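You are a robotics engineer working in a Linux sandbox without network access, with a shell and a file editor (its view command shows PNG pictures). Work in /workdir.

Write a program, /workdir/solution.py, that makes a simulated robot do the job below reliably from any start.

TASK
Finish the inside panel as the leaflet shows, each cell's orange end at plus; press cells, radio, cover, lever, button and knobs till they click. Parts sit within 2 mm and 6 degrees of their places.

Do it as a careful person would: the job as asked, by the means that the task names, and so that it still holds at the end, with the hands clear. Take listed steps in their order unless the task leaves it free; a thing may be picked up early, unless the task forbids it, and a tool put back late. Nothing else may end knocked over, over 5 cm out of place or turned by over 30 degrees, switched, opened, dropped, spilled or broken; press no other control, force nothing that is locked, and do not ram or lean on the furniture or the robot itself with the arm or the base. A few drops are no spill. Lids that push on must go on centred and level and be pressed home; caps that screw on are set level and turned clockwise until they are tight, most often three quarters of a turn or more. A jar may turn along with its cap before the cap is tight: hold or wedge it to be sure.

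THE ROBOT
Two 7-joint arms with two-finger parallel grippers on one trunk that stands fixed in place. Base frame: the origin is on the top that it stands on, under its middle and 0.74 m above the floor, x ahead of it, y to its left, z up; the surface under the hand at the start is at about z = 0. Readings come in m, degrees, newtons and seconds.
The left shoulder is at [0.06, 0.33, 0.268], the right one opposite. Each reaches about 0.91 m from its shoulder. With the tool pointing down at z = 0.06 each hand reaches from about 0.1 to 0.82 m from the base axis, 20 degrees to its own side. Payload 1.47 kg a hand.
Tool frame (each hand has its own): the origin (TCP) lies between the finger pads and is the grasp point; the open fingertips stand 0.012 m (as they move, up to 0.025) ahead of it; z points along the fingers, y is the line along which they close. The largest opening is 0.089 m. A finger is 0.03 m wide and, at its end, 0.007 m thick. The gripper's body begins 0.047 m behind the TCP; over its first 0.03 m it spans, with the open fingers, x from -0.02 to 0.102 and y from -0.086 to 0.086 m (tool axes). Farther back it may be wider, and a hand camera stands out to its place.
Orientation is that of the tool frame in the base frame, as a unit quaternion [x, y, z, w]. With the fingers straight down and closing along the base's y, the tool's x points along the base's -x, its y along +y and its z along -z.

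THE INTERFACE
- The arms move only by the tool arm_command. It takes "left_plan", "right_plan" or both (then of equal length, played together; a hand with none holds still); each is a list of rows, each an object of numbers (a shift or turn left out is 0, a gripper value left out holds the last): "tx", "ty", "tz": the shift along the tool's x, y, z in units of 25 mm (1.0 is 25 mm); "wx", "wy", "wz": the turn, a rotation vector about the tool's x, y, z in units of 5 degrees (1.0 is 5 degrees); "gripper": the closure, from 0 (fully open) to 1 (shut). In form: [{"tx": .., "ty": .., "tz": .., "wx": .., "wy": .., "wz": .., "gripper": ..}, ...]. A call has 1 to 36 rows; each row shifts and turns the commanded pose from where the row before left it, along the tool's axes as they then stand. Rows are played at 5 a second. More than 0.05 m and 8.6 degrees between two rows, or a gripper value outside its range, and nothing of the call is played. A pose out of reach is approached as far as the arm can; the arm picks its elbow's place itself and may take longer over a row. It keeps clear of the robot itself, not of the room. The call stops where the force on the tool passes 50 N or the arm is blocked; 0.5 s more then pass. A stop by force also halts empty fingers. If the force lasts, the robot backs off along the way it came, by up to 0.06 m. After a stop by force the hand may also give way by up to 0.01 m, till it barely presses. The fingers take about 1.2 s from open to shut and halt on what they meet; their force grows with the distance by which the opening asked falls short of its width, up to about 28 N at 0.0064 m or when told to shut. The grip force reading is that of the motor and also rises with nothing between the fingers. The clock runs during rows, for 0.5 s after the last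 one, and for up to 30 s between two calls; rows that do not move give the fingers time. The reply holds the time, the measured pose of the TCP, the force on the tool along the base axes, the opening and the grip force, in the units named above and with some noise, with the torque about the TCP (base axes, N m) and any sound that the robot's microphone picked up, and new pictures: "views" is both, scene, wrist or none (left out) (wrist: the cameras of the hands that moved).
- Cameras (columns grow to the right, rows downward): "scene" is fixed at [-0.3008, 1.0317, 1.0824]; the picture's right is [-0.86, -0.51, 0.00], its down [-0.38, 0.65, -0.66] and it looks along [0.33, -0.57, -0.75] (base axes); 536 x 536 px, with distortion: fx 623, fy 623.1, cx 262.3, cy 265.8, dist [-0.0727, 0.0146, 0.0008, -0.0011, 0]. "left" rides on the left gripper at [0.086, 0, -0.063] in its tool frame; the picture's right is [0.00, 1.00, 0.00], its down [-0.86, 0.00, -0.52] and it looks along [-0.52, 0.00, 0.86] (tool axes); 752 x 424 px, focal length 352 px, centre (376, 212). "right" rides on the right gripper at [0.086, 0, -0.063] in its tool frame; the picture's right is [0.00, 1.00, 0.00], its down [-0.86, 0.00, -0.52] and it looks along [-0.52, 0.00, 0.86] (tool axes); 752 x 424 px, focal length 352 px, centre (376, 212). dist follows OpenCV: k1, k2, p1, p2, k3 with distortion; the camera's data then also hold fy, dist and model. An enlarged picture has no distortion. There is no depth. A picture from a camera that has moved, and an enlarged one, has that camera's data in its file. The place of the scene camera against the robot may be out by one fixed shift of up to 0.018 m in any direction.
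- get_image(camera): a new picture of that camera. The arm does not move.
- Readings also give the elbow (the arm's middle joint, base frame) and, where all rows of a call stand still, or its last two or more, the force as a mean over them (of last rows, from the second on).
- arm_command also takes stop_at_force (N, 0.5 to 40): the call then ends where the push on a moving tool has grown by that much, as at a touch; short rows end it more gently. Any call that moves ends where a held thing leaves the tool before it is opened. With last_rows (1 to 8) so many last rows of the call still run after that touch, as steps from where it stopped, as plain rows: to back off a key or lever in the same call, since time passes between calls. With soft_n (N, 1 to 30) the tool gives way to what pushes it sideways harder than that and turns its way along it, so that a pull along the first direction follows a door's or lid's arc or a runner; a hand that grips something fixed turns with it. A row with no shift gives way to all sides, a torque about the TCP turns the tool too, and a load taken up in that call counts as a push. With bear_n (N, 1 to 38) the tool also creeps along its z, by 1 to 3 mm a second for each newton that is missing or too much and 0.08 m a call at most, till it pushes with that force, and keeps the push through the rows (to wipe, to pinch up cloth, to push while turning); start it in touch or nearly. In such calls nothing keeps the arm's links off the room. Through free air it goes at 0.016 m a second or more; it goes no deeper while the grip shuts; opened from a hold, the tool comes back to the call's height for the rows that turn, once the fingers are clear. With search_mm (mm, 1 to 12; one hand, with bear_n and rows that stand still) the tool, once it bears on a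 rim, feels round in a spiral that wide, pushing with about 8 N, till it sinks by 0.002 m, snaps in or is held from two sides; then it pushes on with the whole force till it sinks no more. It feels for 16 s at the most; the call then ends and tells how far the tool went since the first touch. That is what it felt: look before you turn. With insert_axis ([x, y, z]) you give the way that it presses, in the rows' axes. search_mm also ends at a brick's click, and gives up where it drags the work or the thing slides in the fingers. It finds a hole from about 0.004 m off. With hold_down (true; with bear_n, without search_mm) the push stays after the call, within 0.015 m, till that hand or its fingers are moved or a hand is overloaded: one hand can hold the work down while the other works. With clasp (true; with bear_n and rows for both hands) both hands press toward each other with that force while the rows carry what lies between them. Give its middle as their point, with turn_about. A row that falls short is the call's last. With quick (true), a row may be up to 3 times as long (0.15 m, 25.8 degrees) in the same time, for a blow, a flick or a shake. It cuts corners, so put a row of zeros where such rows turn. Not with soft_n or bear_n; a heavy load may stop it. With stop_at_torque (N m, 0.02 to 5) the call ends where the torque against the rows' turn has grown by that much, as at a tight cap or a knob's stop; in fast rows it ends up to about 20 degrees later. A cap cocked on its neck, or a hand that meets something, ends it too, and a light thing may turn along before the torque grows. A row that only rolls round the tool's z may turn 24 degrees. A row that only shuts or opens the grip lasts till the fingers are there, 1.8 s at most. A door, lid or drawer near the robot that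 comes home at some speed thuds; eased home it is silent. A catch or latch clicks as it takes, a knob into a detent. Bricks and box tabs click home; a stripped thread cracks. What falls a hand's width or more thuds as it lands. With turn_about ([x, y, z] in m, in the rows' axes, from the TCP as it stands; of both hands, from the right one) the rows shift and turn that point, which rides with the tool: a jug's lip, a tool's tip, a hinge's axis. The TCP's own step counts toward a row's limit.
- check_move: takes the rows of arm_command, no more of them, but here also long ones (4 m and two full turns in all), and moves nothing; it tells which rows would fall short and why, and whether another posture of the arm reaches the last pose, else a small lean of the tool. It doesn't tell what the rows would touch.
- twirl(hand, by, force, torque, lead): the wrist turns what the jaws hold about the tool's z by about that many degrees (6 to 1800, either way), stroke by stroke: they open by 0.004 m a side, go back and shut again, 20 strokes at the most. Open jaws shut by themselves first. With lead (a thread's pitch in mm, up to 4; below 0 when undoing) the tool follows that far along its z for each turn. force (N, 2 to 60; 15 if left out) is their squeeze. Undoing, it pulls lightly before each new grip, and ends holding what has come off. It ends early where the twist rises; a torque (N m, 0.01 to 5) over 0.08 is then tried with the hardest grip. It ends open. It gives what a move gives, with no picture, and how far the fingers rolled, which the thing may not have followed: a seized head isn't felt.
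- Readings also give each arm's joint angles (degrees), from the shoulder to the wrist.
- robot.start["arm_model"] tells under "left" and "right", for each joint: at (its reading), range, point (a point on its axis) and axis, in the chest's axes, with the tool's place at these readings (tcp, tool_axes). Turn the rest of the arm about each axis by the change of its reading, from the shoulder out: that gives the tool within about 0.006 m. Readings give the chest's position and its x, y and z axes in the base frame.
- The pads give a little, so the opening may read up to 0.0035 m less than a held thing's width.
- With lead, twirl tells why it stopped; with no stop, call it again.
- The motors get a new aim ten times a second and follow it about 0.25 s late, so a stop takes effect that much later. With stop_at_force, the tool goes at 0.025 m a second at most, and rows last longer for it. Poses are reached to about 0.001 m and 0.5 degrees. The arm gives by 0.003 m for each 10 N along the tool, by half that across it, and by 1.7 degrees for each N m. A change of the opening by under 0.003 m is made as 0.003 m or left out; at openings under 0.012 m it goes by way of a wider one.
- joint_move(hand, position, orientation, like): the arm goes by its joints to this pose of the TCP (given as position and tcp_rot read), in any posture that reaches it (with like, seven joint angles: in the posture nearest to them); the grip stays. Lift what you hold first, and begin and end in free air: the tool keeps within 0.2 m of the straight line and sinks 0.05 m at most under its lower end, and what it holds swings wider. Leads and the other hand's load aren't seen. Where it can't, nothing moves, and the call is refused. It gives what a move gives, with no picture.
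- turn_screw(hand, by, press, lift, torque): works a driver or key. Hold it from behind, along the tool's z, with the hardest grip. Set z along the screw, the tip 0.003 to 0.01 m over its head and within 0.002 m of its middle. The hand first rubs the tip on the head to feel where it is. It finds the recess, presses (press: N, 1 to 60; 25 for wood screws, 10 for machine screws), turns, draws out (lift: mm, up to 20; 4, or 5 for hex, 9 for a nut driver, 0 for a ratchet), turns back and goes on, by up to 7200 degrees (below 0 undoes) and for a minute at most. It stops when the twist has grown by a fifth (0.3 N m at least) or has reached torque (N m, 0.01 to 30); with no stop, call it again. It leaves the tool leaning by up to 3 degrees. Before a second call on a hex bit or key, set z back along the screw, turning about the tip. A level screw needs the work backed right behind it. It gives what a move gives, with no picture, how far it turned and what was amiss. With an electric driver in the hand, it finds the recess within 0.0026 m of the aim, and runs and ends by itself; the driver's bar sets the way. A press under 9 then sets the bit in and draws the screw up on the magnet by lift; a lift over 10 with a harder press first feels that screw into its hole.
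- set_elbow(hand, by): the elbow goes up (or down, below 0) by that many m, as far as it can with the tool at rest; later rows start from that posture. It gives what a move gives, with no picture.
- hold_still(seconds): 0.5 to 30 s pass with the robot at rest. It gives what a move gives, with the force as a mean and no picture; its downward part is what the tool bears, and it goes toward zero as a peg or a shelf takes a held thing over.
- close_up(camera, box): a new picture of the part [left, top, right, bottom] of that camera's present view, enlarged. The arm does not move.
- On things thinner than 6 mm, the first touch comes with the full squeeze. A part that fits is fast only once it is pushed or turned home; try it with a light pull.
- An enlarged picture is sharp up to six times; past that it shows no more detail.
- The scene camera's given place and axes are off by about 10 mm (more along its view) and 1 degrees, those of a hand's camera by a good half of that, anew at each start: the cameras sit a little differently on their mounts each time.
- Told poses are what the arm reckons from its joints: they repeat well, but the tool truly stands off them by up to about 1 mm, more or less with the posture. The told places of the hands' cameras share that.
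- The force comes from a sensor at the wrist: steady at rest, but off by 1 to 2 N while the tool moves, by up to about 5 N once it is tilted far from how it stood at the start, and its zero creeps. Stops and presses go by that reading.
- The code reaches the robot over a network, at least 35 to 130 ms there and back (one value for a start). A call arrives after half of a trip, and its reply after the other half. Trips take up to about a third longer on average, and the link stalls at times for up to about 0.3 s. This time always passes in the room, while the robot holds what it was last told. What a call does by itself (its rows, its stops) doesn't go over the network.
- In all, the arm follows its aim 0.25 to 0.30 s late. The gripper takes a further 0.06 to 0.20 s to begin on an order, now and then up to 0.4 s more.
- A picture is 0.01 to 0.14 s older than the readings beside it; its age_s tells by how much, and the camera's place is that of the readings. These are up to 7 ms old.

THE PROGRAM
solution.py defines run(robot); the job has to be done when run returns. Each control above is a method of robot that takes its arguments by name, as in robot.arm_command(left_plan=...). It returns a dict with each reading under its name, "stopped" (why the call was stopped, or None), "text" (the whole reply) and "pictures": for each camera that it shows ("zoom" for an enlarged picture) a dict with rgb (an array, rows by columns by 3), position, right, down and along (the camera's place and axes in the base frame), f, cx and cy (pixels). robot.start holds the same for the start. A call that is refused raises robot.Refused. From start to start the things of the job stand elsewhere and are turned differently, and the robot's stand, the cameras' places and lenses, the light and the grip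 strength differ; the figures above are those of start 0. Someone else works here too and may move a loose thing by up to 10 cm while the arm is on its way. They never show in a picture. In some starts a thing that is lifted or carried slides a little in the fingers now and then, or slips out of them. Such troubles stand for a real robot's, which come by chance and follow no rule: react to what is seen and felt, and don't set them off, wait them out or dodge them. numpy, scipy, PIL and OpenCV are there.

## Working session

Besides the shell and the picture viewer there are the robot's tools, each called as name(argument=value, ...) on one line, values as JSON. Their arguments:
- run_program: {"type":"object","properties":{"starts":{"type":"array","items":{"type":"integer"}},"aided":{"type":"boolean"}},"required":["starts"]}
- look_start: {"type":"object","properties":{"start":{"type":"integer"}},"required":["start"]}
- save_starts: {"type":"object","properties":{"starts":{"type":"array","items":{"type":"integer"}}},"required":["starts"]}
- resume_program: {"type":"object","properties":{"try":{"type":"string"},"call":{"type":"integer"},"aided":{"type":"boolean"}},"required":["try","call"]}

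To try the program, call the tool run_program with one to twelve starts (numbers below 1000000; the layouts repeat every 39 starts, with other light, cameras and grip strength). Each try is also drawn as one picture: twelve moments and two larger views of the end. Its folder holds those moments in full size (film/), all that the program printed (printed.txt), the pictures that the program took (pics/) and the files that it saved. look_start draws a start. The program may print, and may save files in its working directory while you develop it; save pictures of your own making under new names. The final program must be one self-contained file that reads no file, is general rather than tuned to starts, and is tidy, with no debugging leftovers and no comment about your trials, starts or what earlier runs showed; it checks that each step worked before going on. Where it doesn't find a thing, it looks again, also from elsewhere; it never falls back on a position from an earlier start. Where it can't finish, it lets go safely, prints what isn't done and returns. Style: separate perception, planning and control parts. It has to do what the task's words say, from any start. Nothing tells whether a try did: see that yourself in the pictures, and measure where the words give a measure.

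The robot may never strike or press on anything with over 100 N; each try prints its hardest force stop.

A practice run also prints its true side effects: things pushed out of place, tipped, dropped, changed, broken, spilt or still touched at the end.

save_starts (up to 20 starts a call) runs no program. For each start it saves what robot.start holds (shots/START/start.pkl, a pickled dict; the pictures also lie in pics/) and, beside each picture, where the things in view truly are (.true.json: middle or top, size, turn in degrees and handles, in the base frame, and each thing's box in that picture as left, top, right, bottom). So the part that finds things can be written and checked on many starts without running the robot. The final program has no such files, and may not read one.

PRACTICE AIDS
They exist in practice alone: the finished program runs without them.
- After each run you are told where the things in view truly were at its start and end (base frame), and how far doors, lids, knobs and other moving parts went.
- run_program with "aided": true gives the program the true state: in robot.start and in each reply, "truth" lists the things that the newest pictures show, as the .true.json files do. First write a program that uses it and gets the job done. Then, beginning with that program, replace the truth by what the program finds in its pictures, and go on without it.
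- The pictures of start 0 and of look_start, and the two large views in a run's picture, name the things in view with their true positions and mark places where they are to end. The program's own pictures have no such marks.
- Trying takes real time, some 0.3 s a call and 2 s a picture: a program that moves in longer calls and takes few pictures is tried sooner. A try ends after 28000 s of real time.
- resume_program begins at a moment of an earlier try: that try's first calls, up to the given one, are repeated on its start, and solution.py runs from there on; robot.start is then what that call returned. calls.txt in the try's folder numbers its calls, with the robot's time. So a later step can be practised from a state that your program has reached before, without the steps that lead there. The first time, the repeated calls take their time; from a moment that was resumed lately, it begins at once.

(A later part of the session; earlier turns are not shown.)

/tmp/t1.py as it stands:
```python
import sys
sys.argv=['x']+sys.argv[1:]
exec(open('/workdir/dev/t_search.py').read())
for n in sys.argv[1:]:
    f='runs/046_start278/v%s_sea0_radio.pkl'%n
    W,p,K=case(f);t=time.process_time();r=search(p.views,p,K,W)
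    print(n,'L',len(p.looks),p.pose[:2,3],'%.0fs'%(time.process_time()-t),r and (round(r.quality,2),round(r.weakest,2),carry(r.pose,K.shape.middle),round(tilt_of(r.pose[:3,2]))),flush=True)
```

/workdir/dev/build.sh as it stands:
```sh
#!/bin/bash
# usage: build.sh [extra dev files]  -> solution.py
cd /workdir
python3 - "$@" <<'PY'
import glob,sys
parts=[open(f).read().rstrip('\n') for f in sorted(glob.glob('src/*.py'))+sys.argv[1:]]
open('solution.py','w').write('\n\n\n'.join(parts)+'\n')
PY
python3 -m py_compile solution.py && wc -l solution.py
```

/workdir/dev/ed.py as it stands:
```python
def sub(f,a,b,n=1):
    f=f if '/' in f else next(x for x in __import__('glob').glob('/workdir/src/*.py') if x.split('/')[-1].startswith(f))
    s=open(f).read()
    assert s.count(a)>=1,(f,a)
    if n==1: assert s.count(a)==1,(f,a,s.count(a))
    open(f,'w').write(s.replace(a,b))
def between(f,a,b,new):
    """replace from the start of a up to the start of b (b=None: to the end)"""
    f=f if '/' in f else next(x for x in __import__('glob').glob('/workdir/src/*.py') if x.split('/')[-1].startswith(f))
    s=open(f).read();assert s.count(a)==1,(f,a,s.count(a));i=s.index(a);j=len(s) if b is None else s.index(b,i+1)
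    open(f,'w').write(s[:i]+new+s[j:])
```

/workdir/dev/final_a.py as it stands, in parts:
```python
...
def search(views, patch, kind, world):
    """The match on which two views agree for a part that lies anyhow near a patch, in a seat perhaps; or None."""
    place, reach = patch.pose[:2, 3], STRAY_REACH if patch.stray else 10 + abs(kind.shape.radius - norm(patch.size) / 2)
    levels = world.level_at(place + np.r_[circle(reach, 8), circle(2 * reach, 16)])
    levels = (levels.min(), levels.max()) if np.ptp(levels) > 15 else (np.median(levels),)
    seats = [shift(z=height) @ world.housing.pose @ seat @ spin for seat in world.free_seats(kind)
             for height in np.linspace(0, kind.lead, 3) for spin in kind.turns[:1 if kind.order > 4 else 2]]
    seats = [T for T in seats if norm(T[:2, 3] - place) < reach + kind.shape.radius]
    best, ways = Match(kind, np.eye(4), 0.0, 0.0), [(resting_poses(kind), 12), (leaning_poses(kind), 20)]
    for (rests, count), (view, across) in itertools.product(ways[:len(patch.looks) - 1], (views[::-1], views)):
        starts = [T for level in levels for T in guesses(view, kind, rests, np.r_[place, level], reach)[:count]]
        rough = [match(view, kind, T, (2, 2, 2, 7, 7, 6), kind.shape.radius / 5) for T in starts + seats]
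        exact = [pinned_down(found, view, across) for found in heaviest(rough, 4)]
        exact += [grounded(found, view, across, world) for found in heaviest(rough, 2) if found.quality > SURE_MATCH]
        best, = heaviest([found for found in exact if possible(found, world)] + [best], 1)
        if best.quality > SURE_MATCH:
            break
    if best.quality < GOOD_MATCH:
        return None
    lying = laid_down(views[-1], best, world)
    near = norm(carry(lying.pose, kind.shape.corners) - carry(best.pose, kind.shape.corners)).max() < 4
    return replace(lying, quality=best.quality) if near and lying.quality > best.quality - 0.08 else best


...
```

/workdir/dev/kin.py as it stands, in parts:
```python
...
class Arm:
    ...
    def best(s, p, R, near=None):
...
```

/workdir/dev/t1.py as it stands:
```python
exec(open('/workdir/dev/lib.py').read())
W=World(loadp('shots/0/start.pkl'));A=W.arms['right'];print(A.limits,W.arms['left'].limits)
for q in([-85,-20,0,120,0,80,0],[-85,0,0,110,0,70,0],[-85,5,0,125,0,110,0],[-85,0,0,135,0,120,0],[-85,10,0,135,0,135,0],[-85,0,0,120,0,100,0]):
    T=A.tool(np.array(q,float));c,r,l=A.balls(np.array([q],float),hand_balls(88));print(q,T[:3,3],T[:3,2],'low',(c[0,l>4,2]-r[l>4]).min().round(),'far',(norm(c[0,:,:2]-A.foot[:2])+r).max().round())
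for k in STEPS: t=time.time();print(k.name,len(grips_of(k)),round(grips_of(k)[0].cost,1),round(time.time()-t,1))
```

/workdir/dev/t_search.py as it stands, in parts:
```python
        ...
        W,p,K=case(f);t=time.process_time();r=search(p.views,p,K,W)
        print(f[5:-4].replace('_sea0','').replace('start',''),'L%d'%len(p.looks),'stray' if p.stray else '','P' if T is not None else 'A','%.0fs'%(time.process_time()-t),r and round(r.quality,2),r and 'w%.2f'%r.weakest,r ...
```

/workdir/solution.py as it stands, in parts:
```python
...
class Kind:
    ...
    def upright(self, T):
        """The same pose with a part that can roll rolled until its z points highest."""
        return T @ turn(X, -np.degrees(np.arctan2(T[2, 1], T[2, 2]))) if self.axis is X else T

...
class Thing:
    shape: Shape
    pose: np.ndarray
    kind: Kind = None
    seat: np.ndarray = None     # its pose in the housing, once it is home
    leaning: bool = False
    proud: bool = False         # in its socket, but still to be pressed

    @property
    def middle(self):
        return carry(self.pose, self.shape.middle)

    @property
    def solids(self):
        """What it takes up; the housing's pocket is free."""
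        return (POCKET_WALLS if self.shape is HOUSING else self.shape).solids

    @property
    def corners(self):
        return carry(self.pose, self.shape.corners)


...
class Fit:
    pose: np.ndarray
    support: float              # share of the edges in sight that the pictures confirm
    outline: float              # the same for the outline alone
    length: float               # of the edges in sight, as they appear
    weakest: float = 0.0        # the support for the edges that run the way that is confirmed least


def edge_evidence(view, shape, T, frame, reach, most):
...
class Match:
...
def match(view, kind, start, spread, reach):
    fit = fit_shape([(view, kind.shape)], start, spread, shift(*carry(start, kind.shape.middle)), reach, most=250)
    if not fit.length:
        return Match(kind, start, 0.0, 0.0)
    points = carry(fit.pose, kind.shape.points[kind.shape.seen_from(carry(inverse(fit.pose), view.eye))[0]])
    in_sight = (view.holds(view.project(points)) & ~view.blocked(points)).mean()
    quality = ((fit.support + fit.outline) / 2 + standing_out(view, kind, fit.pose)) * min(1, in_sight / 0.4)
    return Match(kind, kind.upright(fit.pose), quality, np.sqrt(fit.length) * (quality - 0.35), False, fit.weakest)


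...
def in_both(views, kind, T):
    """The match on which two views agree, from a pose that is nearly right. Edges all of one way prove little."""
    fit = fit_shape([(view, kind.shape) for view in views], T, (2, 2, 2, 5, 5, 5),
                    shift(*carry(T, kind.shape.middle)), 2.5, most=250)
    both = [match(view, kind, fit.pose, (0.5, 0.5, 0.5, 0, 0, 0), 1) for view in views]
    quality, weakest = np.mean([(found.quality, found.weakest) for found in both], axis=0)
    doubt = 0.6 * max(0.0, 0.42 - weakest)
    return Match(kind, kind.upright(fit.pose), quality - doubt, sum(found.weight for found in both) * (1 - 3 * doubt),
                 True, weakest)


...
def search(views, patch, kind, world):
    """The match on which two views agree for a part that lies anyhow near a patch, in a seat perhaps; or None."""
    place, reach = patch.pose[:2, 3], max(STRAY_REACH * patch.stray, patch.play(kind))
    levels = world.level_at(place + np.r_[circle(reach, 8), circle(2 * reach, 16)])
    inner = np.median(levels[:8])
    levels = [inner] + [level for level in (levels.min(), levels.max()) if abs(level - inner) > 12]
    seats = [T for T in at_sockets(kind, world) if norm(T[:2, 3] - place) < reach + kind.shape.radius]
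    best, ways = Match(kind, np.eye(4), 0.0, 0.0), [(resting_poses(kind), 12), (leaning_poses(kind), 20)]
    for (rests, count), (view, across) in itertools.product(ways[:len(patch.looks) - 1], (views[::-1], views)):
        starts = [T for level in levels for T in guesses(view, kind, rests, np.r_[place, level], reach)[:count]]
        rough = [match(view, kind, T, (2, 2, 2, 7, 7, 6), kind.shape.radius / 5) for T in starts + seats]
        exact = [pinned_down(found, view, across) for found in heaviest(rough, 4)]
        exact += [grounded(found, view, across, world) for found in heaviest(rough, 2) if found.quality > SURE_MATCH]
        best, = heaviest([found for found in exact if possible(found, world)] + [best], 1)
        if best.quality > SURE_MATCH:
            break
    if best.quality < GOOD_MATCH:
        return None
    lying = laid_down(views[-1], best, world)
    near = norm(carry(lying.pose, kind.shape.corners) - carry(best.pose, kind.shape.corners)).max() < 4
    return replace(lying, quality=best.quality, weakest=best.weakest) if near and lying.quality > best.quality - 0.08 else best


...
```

View /workdir/dev/m1.png

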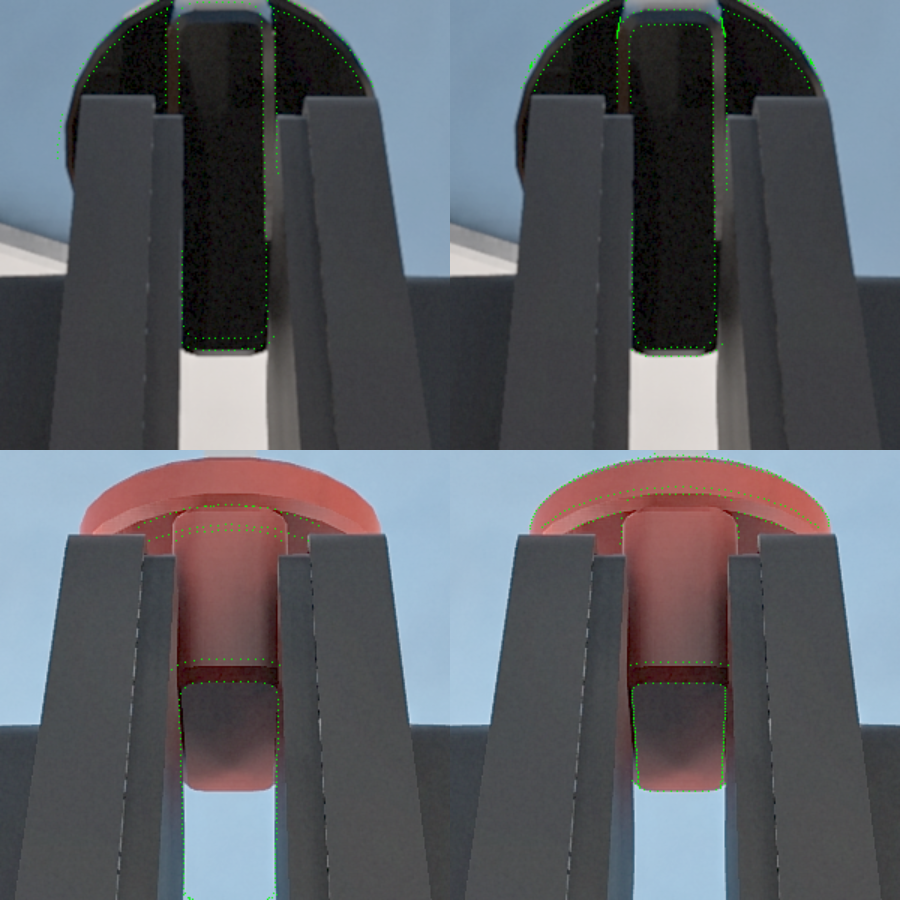

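```bash
cd /workdir; cat > /tmp/e.py <<'EOF'
exec(open('/workdir/dev/ed.py').read())
sub('c3',"replace(lying, quality=best.quality, weakest=best.weakest)","replace(lying, quality=best.quality)")
sub('c3','''    doubt = 0.6 * max(0.0, 0.42 - weakest)
    return Match(kind, kind.upright(fit.pose), quality - doubt, sum(found.weight for found in both) * (1 - 3 * doubt),
                 True, weakest)
''','''    doubt, weight = 0.6 * max(0.0, 0.42 - weakest), sum(found.weight for found in both)
    return Match(kind, kind.upright(fit.pose), quality - doubt, weight * (1 - 3 * doubt), leaning=True)
''')
sub('c3','''    leaning: bool = False
    weakest: float = 0.0        # see Fit
''','''    weakest: float = 0.0        # the support for the edges that run the way that is confirmed least
    leaning: bool = False
''')
sub('c3',"np.sqrt(fit.length) * (quality - 0.35), False, fit.weakest)","np.sqrt(fit.length) * (quality - 0.35), fit.weakest)")
EOF
python3 /tmp/e.py; sed -i "s/r and 'w%.2f'%r.weakest,//" dev/t_search.py; awk 'length>120' src/*.py; dev/build.sh; grep -n "Match(" solution.py; grep -n -i -E "debug|todo|open\(|pickle|truth|aided|earlier run|tries|imwrite|\.save|import " solution.py; python3 -m pyflakes solution.py 2>&1 | head; sed -n 1,30p solution.py; grep -n "#" solution.py | grep -v "====" | cut -c1-150 | head -80; export OMP_NUM_THREADS=1; python3 /tmp/t1.py 0083
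```

```text
2794 solution.py
1213:        return Match(kind, start, 0.0, 0.0)
1217:    return Match(kind, kind.upright(fit.pose), quality, np.sqrt(fit.length) * (quality - 0.35), fit.weakest)
1268:    return Match(kind, kind.upright(fit.pose), quality - doubt, weight * (1 - 3 * doubt), leaning=True)
1332:    best, ways = Match(kind, np.eye(4), 0.0, 0.0), [(resting_poses(kind), 12), (leaning_poses(kind), 20)]
6:import contextlib
7:import copy
8:import functools
9:import itertools
10:from dataclasses import dataclass, field, replace
12:import cv2
13:import numpy as np
14:from scipy import ndimage
15:from scipy.sparse.csgraph import dijkstra
16:from scipy.spatial import ConvexHull
17:from scipy.spatial.transform import Rotation
python3.13: No module named pyflakes
"""Assembles the inside panel as its leaflet shows.

Lengths are in millimetres and angles in degrees; poses are 4 x 4 matrices.
The parts of this file: geometry, models, perception, planning, control and the job.
"""
import contextlib
import copy
import functools
import itertools
from dataclasses import dataclass, field, replace

import cv2
import numpy as np
from scipy import ndimage
from scipy.sparse.csgraph import dijkstra
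from scipy.spatial import ConvexHull
from scipy.spatial.transform import Rotation


# ======================================================================================
# Geometry
# ======================================================================================

X, Y, Z = np.eye(3)


def pose(position=(0, 0, 0), rotation=np.eye(3)):
    T = np.eye(4)
    T[:3, :3], T[:3, 3] = rotation, position
    return T
21:# Geometry
201:# Models: the hand
260:# Models: the parts, the housing and the furniture
261:#
262:# A part's frame has its origin at the foot of the axis along which it goes in, and is parallel to the
263:# housing's frame once the part is home. That lies in the middle of the housing's top, y toward the knobs.
266:# Tests on a view's colour: (blue over red, want of green, brightness), all in logarithms.
281:    leans: tuple = tuple(range(0, 360, 15))     # the directions from which the fingers may come
298:    hue: str                    # None for print
299:    flip: np.ndarray            # turns the part end for end
300:    facing: np.ndarray          # the line along which it is seen best
308:    order: int                  # in how many positions about its axis it looks the same
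309:    seats: list                 # where it ends in the housing's frame
310:    lead: float                 # how far above its seat it first meets its socket
311:    loose: tuple = (0,)         # how far above its seat the fingers may let it go
313:    bite: float = 3.0           # how far the pads must reach onto its faces
317:    base: 'Kind' = None         # the part that forms its socket, where the housing doesn't
414:PALE = (CARRIER, SPINDLE, BUTTON)       # their colour is lost on the white boards
435:SUNKEN = shift(z=-0.7)      # walls that hide what lies in the housing must leave the chamfers of its sockets in sight
438:HOLDER = (-35, 75, 5)       # where the spindle stands on the parts board
451:BEHIND = Shape([block((-700, -130), (-1000, 1000), (0, 330))], spacing=200)     # room that the cameras never see
452:BEYOND = Shape([block((0, 800), (-1500, 1500), (0, 1500))], spacing=500)        # past the table's far edge
453:AHEAD = Shape([block((360, 800), (-700, 700), (0, 268))], spacing=200)          # where the easel may stand
457:# Models: the arms
462:# Chains of balls (x, y, z, radius) round each link of the folded right arm, measured from its foot; the left arm
463:# is its mirror image. The foot and the fingers also have the larger balls that the robot itself keeps free.
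473:# The same for the hand, in the tool frame.
565:# Models: what is known of the table
573:    seat: np.ndarray = None     # its pose in the housing, once it is home
575:    proud: bool = False         # in its socket, but still to be pressed
597:        self.suspect = None     # the kind of part that it is thought to be
598:        self.stray = False      # whether that part has fallen or been moved, so that it may lie anyhow
599:        self.looks = []         # the directions from which it has been looked at
600:        self.toward = np.zeros(2)       # the line along which to look next
629:    sound: bool = True          # whether it is still held by the faces by which it was taken
638:        self.riders = []        # the cells that sit in the carrier while it is out of its pocket
737:# Perception: pictures and the fitting of shapes to them
751:        self.blockers = []      # (shape, pose) of what is known to stand in the picture
752:        self.foreign = None     # for each pixel, how unlike the bare ground it is
753:        self.taken = None       # for each pixel, whether it shows something on which no part can lie
853:    support: float              # share of the edges in sight that the pictures confirm
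854:    outline: float              # the same for the outline alone
855:    length: float               # of the edges in sight, as they appear
856:    weakest: float = 0.0        # the support for the edges that run the way that is confirmed least
931:# Perception: a chart of the table, the furniture on it and the patches that may be parts
1075:# Perception: which part lies at a place, and how
1200:    quality: float              # above GOOD_MATCH for a part that is really there
1201:    weight: float               # grows with how much of the picture the part explains
1202:    weakest: float = 0.0        # the support for the edges that run the way that is confirmed least
1397:# Planning: the ways to hold a part
1402:    tool: np.ndarray            # the tool's pose in the part's frame
1405:    site: tuple = ()            # where on the part, seen along its axis
1474:# Planning: free room for the hands and ways for the arms
1480:GUARD = np.array([0, 10, 32, 26, 26, 26, 26, 0])       # the room that the robot itself keeps round each link
1481:TUCKS = ((-15, 140), (-30, 135), (-20, 115))            # shoulder and elbow angles that draw the hand in and up
1690:# Planning: which hand takes a part, how, and whether it passes it to the other
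1705:    rest: np.ndarray = None     # the posture of the other arm meanwhile
1707:    short: float = 0.0          # how far above its seat the fingers have to let the part go
1708:    rise: float = LIFT          # how much of a lift goes straight up; the rest goes back along the fingers
1723:        self.refused = []       # (hand, tool pose) that turned out not to work
1953:        # Tips that lie along a cell would slide off it.
2035:# Control: the robot's commands
2166:# Control: the arms' ways
2174:        self.trails = {hand: [] for hand in OTHER}      # the postures that each arm came through last
2232:# Control: looking
2243:        self.remedies = []      # what is left to try should the part in work be missed
2244:        self.doubt = 5          # the misfit up to which a patch is worth a look for it
2245:        self.hunches = []       # matches for it that were too weak to act on at once
2473:# Control: taking, passing, inserting and pressing
2482:        self.earlier_clicks = 0     # those heard before the part in work came to its socket
2637:            # This deep, the fingers have no room to open and leave.
2690:# The job
2694:    MOVES = 30                  # the most that are spent on one part
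2695:    CRAMPED = 30.0              # from this cost on, a part is pushed into the open before it is taken
2703:        self.adopted = False    # whether the part in work was last pressed where it had fallen
0083 L 2 [270.  111.1] 11s (np.float64(0.96), 0.0, array([270.51, 110.32,  39.69]), 36)
```

```bash
cd /workdir; md5sum solution.py; cp solution.py /tmp/final_048.py
```

```text
566576b99b8ba1eeff84e2103bb0c8ae  solution.py
```

run_program(starts=[290,291,292,293,294,295,296,297,298,299,300,301])

```text
start 290: the program ran to its end; ended at 1004 s after 521 calls; force stops 0; side effects: none; picture: runs/048_start290/film.png
truly, at the start (base frame, m): cell carrier middle [0.285, -0.211, 0.011], turned 3.0 degrees; return spring cassette middle [0.184, 0.216, 0.009], turned 105.0 degrees; radio module middle [0.381, 0.338, 0.005], turned -69.0 degrees; alkaline cell middle [0.103, -0.064, 0.012], turned -78.0 degrees; alkaline cell middle [0.113, -0.111, 0.012], turned 102.0 degrees; alkaline cell middle [0.122, -0.158, 0.012], turned 102.0 degrees; alkaline cell middle [0.132, -0.205, 0.012], turned -78.0 degrees; cell cover middle [0.431, -0.236, 0.009], turned 147.0 degrees; paddle lever middle [0.472, 0.467, 0.01], turned -172.0 degrees; lever button middle [0.089, 0.236, 0.007], turned 172.0 degrees; thumb turn knob middle [0.03, 0.452, 0.013], turned -156.0 degrees; privacy turn knob middle [0.361, 0.183, 0.013], turned -98.0 degrees; inside panel leaflet middle [0.577, 0.169, 0.133], turned -85.0 degrees; lever parts board middle [0.295, 0.492, 0.013], turned -84.0 degrees; inside panel housing middle [0.27, 0.15, 0.022], turned -90.0 degrees; parts bin middle [0.9, 0.44, 0.148], turned 90.0 degrees
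truly, at the end (base frame, m): return spring cassette middle [0.271, 0.162, 0.034], turned -90.0 degrees; radio module middle [0.27, 0.11, 0.033], turned -89.0 degrees; cell cover middle [0.27, 0.039, 0.044], turned 90.0 degrees; paddle lever middle [0.271, 0.135, 0.059], turned -89.0 degrees; lever button middle [0.27, 0.161, 0.075], turned -120.0 degrees; thumb turn knob middle [0.27, 0.217, 0.039], turned 90.0 degrees; privacy turn knob middle [0.27, 0.265, 0.039], turned 90.0 degrees
Trying again: the left hand did not arrive.
All parts are fitted.

start 291: the program ran to its end; ended at 870 s after 432 calls; force stops 0; side effects: none; picture: runs/048_start291/film.png
truly, at the start (base frame, m): cell carrier middle [0.318, -0.137, 0.011], turned -20.0 degrees; return spring cassette middle [0.074, 0.215, 0.009], turned -134.0 degrees; lever spindle middle [0.101, 0.593, 0.025], turned -93.0 degrees; radio module middle [0.3, -0.003, 0.005], turned 114.0 degrees; alkaline cell middle [0.103, 0.021, 0.012], turned -87.0 degrees; alkaline cell middle [0.106, -0.027, 0.012], turned 93.0 degrees; alkaline cell middle [0.109, -0.075, 0.012], turned 93.0 degrees; alkaline cell middle [0.112, -0.123, 0.012], turned -87.0 degrees; cell cover middle [0.218, -0.307, 0.009], turned -73.0 degrees; paddle lever middle [0.161, 0.694, 0.01], turned 163.0 degrees; lever button middle [0.407, 0.54, 0.007], turned 170.0 degrees; thumb turn knob middle [0.387, 0.383, 0.013], turned 77.0 degrees; privacy turn knob middle [0.141, 0.214, 0.013], turned -149.0 degrees; inside panel leaflet middle [0.547, 0.16, 0.133], turned -92.0 degrees; lever parts board middle [0.133, 0.517, 0.013], turned -93.0 degrees; inside panel housing middle [0.22, 0.2, 0.022], turned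 -90.0 degrees
truly, at the end (base frame, m): return spring cassette middle [0.22, 0.212, 0.034], turned 90.0 degrees; radio module middle [0.22, 0.16, 0.033], turned 90.0 degrees; cell cover middle [0.22, 0.09, 0.044], turned -90.0 degrees; paddle lever middle [0.22, 0.186, 0.059], turned -90.0 degrees; lever button middle [0.22, 0.212, 0.075], turned -105.0 degrees; thumb turn knob middle [0.22, 0.268, 0.039], turned 91.0 degrees; privacy turn knob middle [0.22, 0.316, 0.039], turned -90.0 degrees
Trying again: the fingers missed the cassette.
All parts are fitted.

start 292: the program ran to its end; ended at 785 s after 426 calls; force stops 0; side effects: none; picture: runs/048_start292/film.png
truly, at the start (base frame, m): cell carrier middle [0.399, -0.351, 0.011], turned 178.0 degrees; return spring cassette middle [0.367, -0.216, 0.009], turned 51.0 degrees; lever spindle middle [0.26, 0.245, 0.025], turned -92.0 degrees; radio module middle [0.177, -0.243, 0.005], turned -139.0 degrees; alkaline cell middle [0.197, -0.418, 0.012], turned -73.0 degrees; alkaline cell middle [0.212, -0.464, 0.012], turned 107.0 degrees; alkaline cell middle [0.226, -0.51, 0.012], turned 107.0 degrees; alkaline cell middle [0.24, -0.556, 0.012], turned -73.0 degrees; cell cover middle [0.432, -0.623, 0.009], turned 68.0 degrees; paddle lever middle [0.41, 0.09, 0.01], turned -83.0 degrees; lever button middle [0.387, -0.089, 0.007], turned 71.0 degrees; thumb turn knob middle [0.167, -0.098, 0.013], turned 154.0 degrees; inside panel leaflet middle [0.595, -0.125, 0.133], turned -84.0 degrees; inside panel housing middle [0.27, -0.15, 0.022], turned -90.0 degrees; lever parts board middle [0.293, 0.169, 0.013], turned -92.0 degrees; cell board middle [0.219, -0.488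, 0.005], turned -73.0 degrees
truly, at the end (base frame, m): return spring cassette middle [0.271, -0.138, 0.034], turned 90.0 degrees; radio module middle [0.271, -0.191, 0.033], turned 90.0 degrees; cell cover middle [0.27, -0.261, 0.044], turned 90.0 degrees; paddle lever middle [0.271, -0.165, 0.059], turned -90.0 degrees; lever button middle [0.27, -0.139, 0.075], turned -135.0 degrees; thumb turn knob middle [0.27, -0.083, 0.039], turned 90.0 degrees; privacy turn knob middle [0.27, -0.035, 0.039], turned -90.0 degrees
All parts are fitted.

start 293: the program ran to its end; ended at 872 s after 450 calls; force stops 0; side effects: none; picture: runs/048_start293/film.png
truly, at the start (base frame, m): cell carrier middle [0.42, -0.236, 0.011], turned -73.0 degrees; return spring cassette middle [0.417, -0.049, 0.009], turned -20.0 degrees; lever spindle middle [0.268, 0.344, 0.025], turned -97.0 degrees; radio module middle [0.174, -0.119, 0.005], turned -24.0 degrees; alkaline cell middle [0.204, -0.276, 0.012], turned -72.0 degrees; alkaline cell middle [0.219, -0.322, 0.012], turned 108.0 degrees; alkaline cell middle [0.234, -0.367, 0.012], turned 108.0 degrees; alkaline cell middle [0.249, -0.413, 0.012], turned -72.0 degrees; cell cover middle [0.262, -0.543, 0.009], turned 167.0 degrees; paddle lever middle [0.324, 0.458, 0.01], turned 136.0 degrees; lever button middle [0.369, 0.02, 0.007], turned -165.0 degrees; thumb turn knob middle [0.328, 0.241, 0.018], turned -149.0 degrees; privacy turn knob middle [0.336, 0.175, 0.018], turned 11.0 degrees; inside panel leaflet middle [0.598, -0.057, 0.133], turned -90.0 degrees; lever parts board middle [0.294, 0.266, 0.013], turned -97.0 degrees; inside panel housing middle [0.27, -0.05, 0.022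], turned -90.0 degrees
truly, at the end (base frame, m): return spring cassette middle [0.271, -0.038, 0.034], turned -90.0 degrees; radio module middle [0.271, -0.09, 0.033], turned 90.0 degrees; cell cover middle [0.27, -0.16, 0.044], turned 90.0 degrees; paddle lever middle [0.27, -0.064, 0.059], turned -90.0 degrees; lever button middle [0.27, -0.038, 0.075], turned 150.0 degrees; thumb turn knob middle [0.27, 0.018, 0.039], turned -90.0 degrees; privacy turn knob middle [0.27, 0.066, 0.039], turned -90.0 degrees
Trying again: the radio has moved in the fingers.
Trying again: the thumb knob slipped out of the fingers.
All parts are fitted.

start 294: the program ran to its end; ended at 861 s after 436 calls; force stops 0; side effects: none; picture: runs/048_start294/film.png
truly, at the start (base frame, m): cell carrier middle [0.411, -0.22, 0.011], turned -78.0 degrees; return spring cassette middle [0.369, -0.048, 0.009], turned -14.0 degrees; lever spindle middle [0.275, 0.477, 0.025], turned -93.0 degrees; radio module middle [0.397, 0.174, 0.005], turned 150.0 degrees; alkaline cell middle [0.191, -0.175, 0.012], turned -72.0 degrees; alkaline cell middle [0.206, -0.221, 0.012], turned 108.0 degrees; alkaline cell middle [0.221, -0.266, 0.012], turned 108.0 degrees; alkaline cell middle [0.236, -0.312, 0.012], turned -72.0 degrees; cell cover middle [0.493, -0.346, 0.009], turned 59.0 degrees; lever button middle [0.176, 0.117, 0.007], turned 46.0 degrees; thumb turn knob middle [0.165, 0.205, 0.013], turned -159.0 degrees; privacy turn knob middle [0.359, 0.44, 0.018], turned -82.0 degrees; inside panel leaflet middle [0.56, 0.076, 0.133], turned -94.0 degrees; lever parts board middle [0.306, 0.401, 0.013], turned -93.0 degrees; inside panel housing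 middle [0.27, 0.05, 0.022], turned -90.0 degrees; cell board middle [0.213, -0.243, 0.005], turned -72.0 degrees
truly, at the end (base frame, m): return spring cassette middle [0.271, 0.062, 0.034], turned 90.0 degrees; radio module middle [0.271, 0.01, 0.033], turned -89.0 degrees; cell cover middle [0.27, -0.06, 0.044], turned -90.0 degrees; paddle lever middle [0.271, 0.036, 0.059], turned -90.0 degrees; lever button middle [0.27, 0.062, 0.075], turned -89.0 degrees; thumb turn knob middle [0.27, 0.118, 0.039], turned 90.0 degrees; privacy turn knob middle [0.27, 0.166, 0.039], turned 89.0 degrees
Trying again: the fingers missed the cover.
All parts are fitted.

start 295: the program ran to its end; ended at 948 s after 473 calls; force stops 0; side effects: none; picture: runs/048_start295/film.png
truly, at the start (base frame, m): cell carrier middle [0.324, -0.261, 0.011], turned -125.0 degrees; return spring cassette middle [-0.018, 0.136, 0.009], turned -120.0 degrees; lever spindle middle [0.243, 0.207, 0.025], turned -100.0 degrees; radio module middle [0.294, -0.051, 0.005], turned 13.0 degrees; alkaline cell middle [0.22, -0.476, 0.012], turned -116.0 degrees; alkaline cell middle [0.199, -0.519, 0.012], turned 64.0 degrees; alkaline cell middle [0.177, -0.562, 0.012], turned 64.0 degrees; alkaline cell middle [0.156, -0.605, 0.012], turned -116.0 degrees; cell cover middle [0.351, -0.587, 0.009], turned 52.0 degrees; paddle lever middle [0.287, 0.074, 0.015], turned 46.0 degrees; lever button middle [0.495, -0.005, 0.007], turned 8.0 degrees; thumb turn knob middle [0.111, -0.189, 0.013], turned -15.0 degrees; privacy turn knob middle [0.046, 0.14, 0.013], turned -104.0 degrees; inside panel leaflet middle [0.498, -0.271, 0.133], turned -90.0 degrees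; inside panel housing middle [0.22, -0.2, 0.022], turned -90.0 degrees; lever parts board middle [0.265, 0.127, 0.013], turned -100.0 degrees
truly, at the end (base frame, m): return spring cassette middle [0.22, -0.188, 0.034], turned 90.0 degrees; radio module middle [0.22, -0.24, 0.033], turned -90.0 degrees; cell cover middle [0.22, -0.31, 0.044], turned 90.0 degrees; paddle lever middle [0.22, -0.214, 0.059], turned -90.0 degrees; lever button middle [0.22, -0.188, 0.075], turned -44.0 degrees; thumb turn knob middle [0.22, -0.132, 0.039], turned -90.0 degrees; privacy turn knob middle [0.22, -0.084, 0.039], turned -90.0 degrees
Trying again: the fingers missed the privacy knob.
Trying again: the thumb knob has moved in the fingers.
All parts are fitted.

start 296: the program ran to its end; ended at 910 s after 456 calls; force stops 0; side effects: none; picture: runs/048_start296/film.png
truly, at the start (base frame, m): cell carrier middle [0.335, -0.335, 0.011], turned -29.0 degrees; lever spindle middle [0.25, 0.35, 0.025], turned -90.0 degrees; radio module middle [0.368, -0.229, 0.005], turned -48.0 degrees; alkaline cell middle [0.201, -0.3, 0.012], turned -83.0 degrees; alkaline cell middle [0.207, -0.348, 0.012], turned 97.0 degrees; alkaline cell middle [0.213, -0.396, 0.012], turned 97.0 degrees; alkaline cell middle [0.219, -0.443, 0.012], turned -83.0 degrees; cell cover middle [0.393, -0.123, 0.009], turned 180.0 degrees; paddle lever middle [0.105, 0.003, 0.01], turned -120.0 degrees; lever button middle [0.48, 0.263, 0.007], turned -29.0 degrees; thumb turn knob middle [0.349, 0.332, 0.018], turned 142.0 degrees; privacy turn knob middle [0.145, 0.231, 0.013], turned 36.0 degrees; inside panel leaflet middle [0.574, -0.108, 0.133], turned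 -91.0 degrees; cell board middle [0.21, -0.373, 0.005], turned -83.0 degrees; inside panel housing middle [0.27, -0.05, 0.022], turned -90.0 degrees
truly, at the end (base frame, m): return spring cassette middle [0.271, -0.038, 0.034], turned 90.0 degrees; radio module middle [0.271, -0.09, 0.033], turned 90.0 degrees; cell cover middle [0.271, -0.16, 0.044], turned 90.0 degrees; paddle lever middle [0.271, -0.064, 0.059], turned -90.0 degrees; lever button middle [0.271, -0.038, 0.075], turned 120.0 degrees; thumb turn knob middle [0.27, 0.018, 0.039], turned -90.0 degrees; privacy turn knob middle [0.27, 0.066, 0.039], turned 90.0 degrees
Trying again: the fingers missed the carrier.
All parts are fitted.

start 297: the program ran to its end; ended at 1164 s after 510 calls; force stops 0; side effects: none; picture: runs/048_start297/film.png
truly, at the start (base frame, m): cell carrier middle [0.252, -0.032, 0.011], turned -93.0 degrees; return spring cassette middle [0.365, 0.304, 0.009], turned 75.0 degrees; lever spindle middle [0.136, 0.651, 0.025], turned -79.0 degrees; radio module middle [0.409, 0.599, 0.005], turned -119.0 degrees; alkaline cell middle [0.159, 0.093, 0.012], turned -93.0 degrees; alkaline cell middle [0.156, 0.045, 0.012], turned 87.0 degrees; alkaline cell middle [0.154, -0.003, 0.012], turned 87.0 degrees; alkaline cell middle [0.152, -0.051, 0.012], turned -93.0 degrees; cell cover middle [0.508, -0.071, 0.009], turned -43.0 degrees; paddle lever middle [0.394, 0.184, 0.01], turned -105.0 degrees; thumb turn knob middle [0.169, 0.318, 0.013], turned -20.0 degrees; privacy turn knob middle [0.379, 0.482, 0.013], turned -130.0 degrees; inside panel leaflet middle [0.573, 0.263, 0.133], turned -85.0 degrees; lever parts board middle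 [0.185, 0.584, 0.013], turned -79.0 degrees; inside panel housing middle [0.27, 0.25, 0.022], turned -90.0 degrees; cell board middle [0.155, 0.02, 0.005], turned -93.0 degrees
truly, at the end (base frame, m): return spring cassette middle [0.271, 0.262, 0.034], turned -90.0 degrees; radio module middle [0.27, 0.21, 0.033], turned -90.0 degrees; cell cover middle [0.27, 0.14, 0.044], turned 91.0 degrees; paddle lever middle [0.27, 0.236, 0.059], turned -90.0 degrees; lever button middle [0.27, 0.262, 0.075], turned 150.0 degrees; thumb turn knob middle [0.138, 0.289, 0.011], turned -18.0 degrees; privacy turn knob middle [0.27, 0.366, 0.039], turned -90.0 degrees; lever parts board middle [0.185, 0.584, 0.013], turned -79.0 degrees
Trying again: the fingers missed the cassette.
Trying again: no free way for the left arm.
Trying again: the left hand would not arrive.
Trying again: no free way for the left arm.
Stopped, as no way was found to take the thumb knob. Not fitted: thumb knob.

start 298: the program ran to its end; ended at 782 s after 420 calls; force stops 0; side effects: none; picture: runs/048_start298/film.png
truly, at the start (base frame, m): cell carrier middle [0.216, -0.36, 0.011], turned -22.0 degrees; return spring cassette middle [0.483, 0.506, 0.009], turned -119.0 degrees; lever spindle middle [0.27, 0.539, 0.025], turned -91.0 degrees; radio module middle [0.374, 0.068, 0.005], turned 46.0 degrees; alkaline cell middle [0.183, -0.099, 0.012], turned -97.0 degrees; alkaline cell middle [0.177, -0.147, 0.012], turned 83.0 degrees; alkaline cell middle [0.171, -0.195, 0.012], turned 83.0 degrees; alkaline cell middle [0.165, -0.242, 0.012], turned -97.0 degrees; cell cover middle [0.455, -0.096, 0.009], turned -161.0 degrees; paddle lever middle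 [0.143, 0.577, 0.01], turned -11.0 degrees; lever button middle [0.122, 0.208, 0.007], turned -22.0 degrees; thumb turn knob middle [0.335, 0.498, 0.016], turned -133.0 degrees; privacy turn knob middle [0.36, 0.162, 0.013], turned 83.0 degrees; inside panel leaflet middle [0.558, 0.232, 0.133], turned -76.0 degrees; inside panel housing middle [0.27, 0.15, 0.022], turned -90.0 degrees; lever parts board middle [0.305, 0.464, 0.013], turned -91.0 degrees
truly, at the end (base frame, m): return spring cassette middle [0.271, 0.163, 0.034], turned -90.0 degrees; radio module middle [0.271, 0.11, 0.033], turned 90.0 degrees; cell cover middle [0.27, 0.04, 0.044], turned 90.0 degrees; paddle lever middle [0.271, 0.136, 0.059], turned -89.0 degrees; lever button middle [0.27, 0.162, 0.075], turned -29.0 degrees; thumb turn knob middle [0.27, 0.218, 0.039], turned -90.0 degrees; privacy turn knob middle [0.27, 0.266, 0.039], turned -90.0 degrees
All parts are fitted.

start 299: the program ran to its end; ended at 836 s after 428 calls; force stops 0; side effects: none; picture: runs/048_start299/film.png
truly, at the start (base frame, m): cell carrier middle [0.4, -0.032, 0.011], turned -13.0 degrees; return spring cassette middle [0.151, 0.03, 0.009], turned 11.0 degrees; lever spindle middle [0.299, 0.473, 0.025], turned -109.0 degrees; radio module middle [0.38, 0.075, 0.005], turned 174.0 degrees; alkaline cell middle [0.211, -0.204, 0.012], turned -96.0 degrees; alkaline cell middle [0.207, -0.252, 0.012], turned 84.0 degrees; alkaline cell middle [0.202, -0.299, 0.012], turned 84.0 degrees; alkaline cell middle [0.197, -0.347, 0.012], turned -96.0 degrees; cell cover middle [0.379, -0.214, 0.009], turned 149.0 degrees; paddle lever middle [0.356, 0.285, 0.013], turned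 -53.0 degrees; lever button middle [0.166, 0.264, 0.007], turned -80.0 degrees; thumb turn knob middle [0.475, 0.314, 0.013], turned -125.0 degrees; privacy turn knob middle [0.41, 0.142, 0.013], turned -146.0 degrees; inside panel leaflet middle [0.572, 0.06, 0.133], turned -91.0 degrees; inside panel housing middle [0.27, 0.05, 0.022], turned -90.0 degrees; lever parts board middle [0.308, 0.391, 0.013], turned -109.0 degrees
truly, at the end (base frame, m): return spring cassette middle [0.27, 0.062, 0.034], turned 90.0 degrees; radio module middle [0.27, 0.01, 0.033], turned -90.0 degrees; cell cover middle [0.27, -0.06, 0.044], turned 90.0 degrees; paddle lever middle [0.27, 0.036, 0.059], turned -90.0 degrees; lever button middle [0.27, 0.062, 0.075], turned -136.0 degrees; thumb turn knob middle [0.27, 0.118, 0.039], turned 90.0 degrees; privacy turn knob middle [0.27, 0.166, 0.039], turned 90.0 degrees
Trying again: the fingers missed the cassette.
All parts are fitted.

start 300: the program ran to its end; ended at 829 s after 422 calls; force stops 0; side effects: none; picture: runs/048_start300/film.png
truly, at the start (base frame, m): cell carrier middle [0.365, -0.19, 0.011], turned 67.0 degrees; return spring cassette middle [0.355, 0.013, 0.009], turned 27.0 degrees; lever spindle middle [0.188, 0.414, 0.025], turned -85.0 degrees; radio module middle [0.375, -0.095, 0.005], turned -177.0 degrees; alkaline cell middle [0.23, -0.229, 0.012], turned -95.0 degrees; alkaline cell middle [0.226, -0.277, 0.012], turned 85.0 degrees; alkaline cell middle [0.222, -0.325, 0.012], turned 85.0 degrees; alkaline cell middle [0.218, -0.373, 0.012], turned -95.0 degrees; cell cover middle [0.464, -0.335, 0.009], turned -76.0 degrees; paddle lever middle [0.291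, 0.483, 0.011], turned 88.0 degrees; lever button middle [0.314, -0.071, 0.007], turned 17.0 degrees; thumb turn knob middle [0.381, 0.271, 0.013], turned -129.0 degrees; privacy turn knob middle [0.221, 0.35, 0.018], turned -170.0 degrees; inside panel leaflet middle [0.532, 0.004, 0.133], turned -92.0 degrees; lever parts board middle [0.23, 0.342, 0.013], turned -85.0 degrees; inside panel housing middle [0.22, 0.0, 0.022], turned -90.0 degrees
truly, at the end (base frame, m): return spring cassette middle [0.22, 0.012, 0.034], turned -90.0 degrees; radio module middle [0.22, -0.04, 0.033], turned -89.0 degrees; cell cover middle [0.22, -0.11, 0.044], turned -89.0 degrees; paddle lever middle [0.22, -0.014, 0.059], turned -90.0 degrees; lever button middle [0.22, 0.012, 0.075], turned 150.0 degrees; thumb turn knob middle [0.22, 0.068, 0.039], turned -90.0 degrees; privacy turn knob middle [0.22, 0.116, 0.039], turned -90.0 degrees
All parts are fitted.

start 301: the program ran to its end; ended at 830 s after 431 calls; force stops 0; side effects: none; picture: runs/048_start301/film.png
truly, at the start (base frame, m): cell carrier middle [0.366, -0.217, 0.011], turned 106.0 degrees; return spring cassette middle [0.387, -0.003, 0.009], turned 119.0 degrees; radio module middle [0.388, -0.095, 0.005], turned -43.0 degrees; alkaline cell middle [0.173, -0.294, 0.012], turned -72.0 degrees; alkaline cell middle [0.188, -0.34, 0.012], turned 108.0 degrees; alkaline cell middle [0.203, -0.385, 0.012], turned 108.0 degrees; alkaline cell middle [0.217, -0.431, 0.012], turned -72.0 degrees; cell cover middle [0.433, -0.495, 0.009], turned -146.0 degrees; paddle lever middle [0.13, 0.026, 0.01], turned 91.0 degrees; thumb turn knob middle [0.435, 0.197, 0.013],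 turned 49.0 degrees; inside panel leaflet middle [0.573, -0.154, 0.133], turned -90.0 degrees; inside panel housing middle [0.27, -0.05, 0.022], turned -90.0 degrees; cell board middle [0.195, -0.363, 0.005], turned -72.0 degrees; lever parts board middle [0.3, 0.271, 0.013], turned -89.0 degrees
truly, at the end (base frame, m): return spring cassette middle [0.27, -0.037, 0.034], turned 89.0 degrees; radio module middle [0.27, -0.09, 0.033], turned 90.0 degrees; cell cover middle [0.27, -0.16, 0.044], turned 90.0 degrees; paddle lever middle [0.27, -0.064, 0.059], turned -90.0 degrees; lever button middle [0.27, -0.038, 0.075], turned -44.0 degrees; thumb turn knob middle [0.27, 0.018, 0.039], turned -90.0 degrees; privacy turn knob middle [0.27, 0.066, 0.039], turned -90.0 degrees
Trying again: the cell slipped out of the fingers.
Trying again: the lever slipped out of the fingers.
All parts are fitted.
```

```bash
cd /workdir; md5sum solution.py; cat dev/pocket.py; ls runs/048_start297 | head -20; tail -60 runs/048_start297/calls.txt | cut -c1-170
```

```text
566576b99b8ba1eeff84e2103bb0c8ae  solution.py
# usage: pocket.py 'runs/034*' : per run the aim close-ups of radio, 4th cell, cover, cassette
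import sys,glob,json,re,cv2,numpy as np
rows=[]
for d in sorted(glob.glob(sys.argv[1])):
    fs=sorted(glob.glob(d+'/pics/*.json'))
    items=[(int(re.search(r'/(\d+)_',f.split('pics')[1]).group(1)),f.split('_')[-1][:-5],f) for f in fs]
    items.sort()
    aims=[]
    for a,b in zip(items,items[1:]):
        if b[1]=='zoom' and a[1] in('left','right') and b[0]==a[0]+1:
            j=json.load(open(a[2]))
            if j['position'][2]<0.2: aims.append((a[2],b[2],j))
    print(d,len(aims))
    rows.append((d,aims))
import pickle; pickle.dump(rows,open('/tmp/aims.pkl','wb'))
calls.txt
film
film.png
pics
printed.txt
solution.py
451 979.6 s get_image
452 982.4 s joint_move
453 982.4 s get_image
454 984.1 s joint_move
455 986.3 s joint_move
456 986.3 s get_image
457 988.4 s joint_move
458 988.5 s get_image
459 990.5 s joint_move
460 990.5 s get_image
461 992.4 s joint_move
462 992.5 s get_image
463 1002.8 s joint_move
464 1002.9 s close_up
465 1031.1 s joint_move
466 1034.1 s joint_move
467 1037.2 s joint_move
468 1040.1 s joint_move
469 1040.2 s get_image
470 1042.8 s joint_move
471 1042.9 s get_image
472 1044.9 s joint_move
473 1044.9 s get_image
474 1047.5 s joint_move
475 1047.6 s get_image
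476 1050.0 s joint_move
477 1052.1 s joint_move
478 1052.2 s get_image
479 1054.8 s joint_move
480 1054.8 s get_image
481 1056.7 s joint_move
482 1056.8 s get_image
483 1059.4 s joint_move
484 1059.4 s get_image
485 1070.1 s joint_move
486 1070.2 s close_up
487 1097.1 s joint_move
488 1100.2 s joint_move
489 1103.1 s joint_move
490 1106.0 s joint_move
491 1106.1 s get_image
492 1107.9 s joint_move
493 1108.0 s get_image
494 1110.0 s joint_move
495 1110.0 s get_image
496 1112.5 s joint_move
497 1112.5 s get_image
498 1115.0 s joint_move
499 1116.4 s joint_move
500 1116.4 s get_image
501 1118.9 s joint_move
502 1118.9 s get_image
503 1120.8 s joint_move
504 1120.8 s get_image
505 1122.7 s joint_move
506 1122.8 s get_image
507 1133.9 s joint_move
508 1134.0 s close_up
509 1161.4 s joint_move
510 1164.3 s joint_move
```

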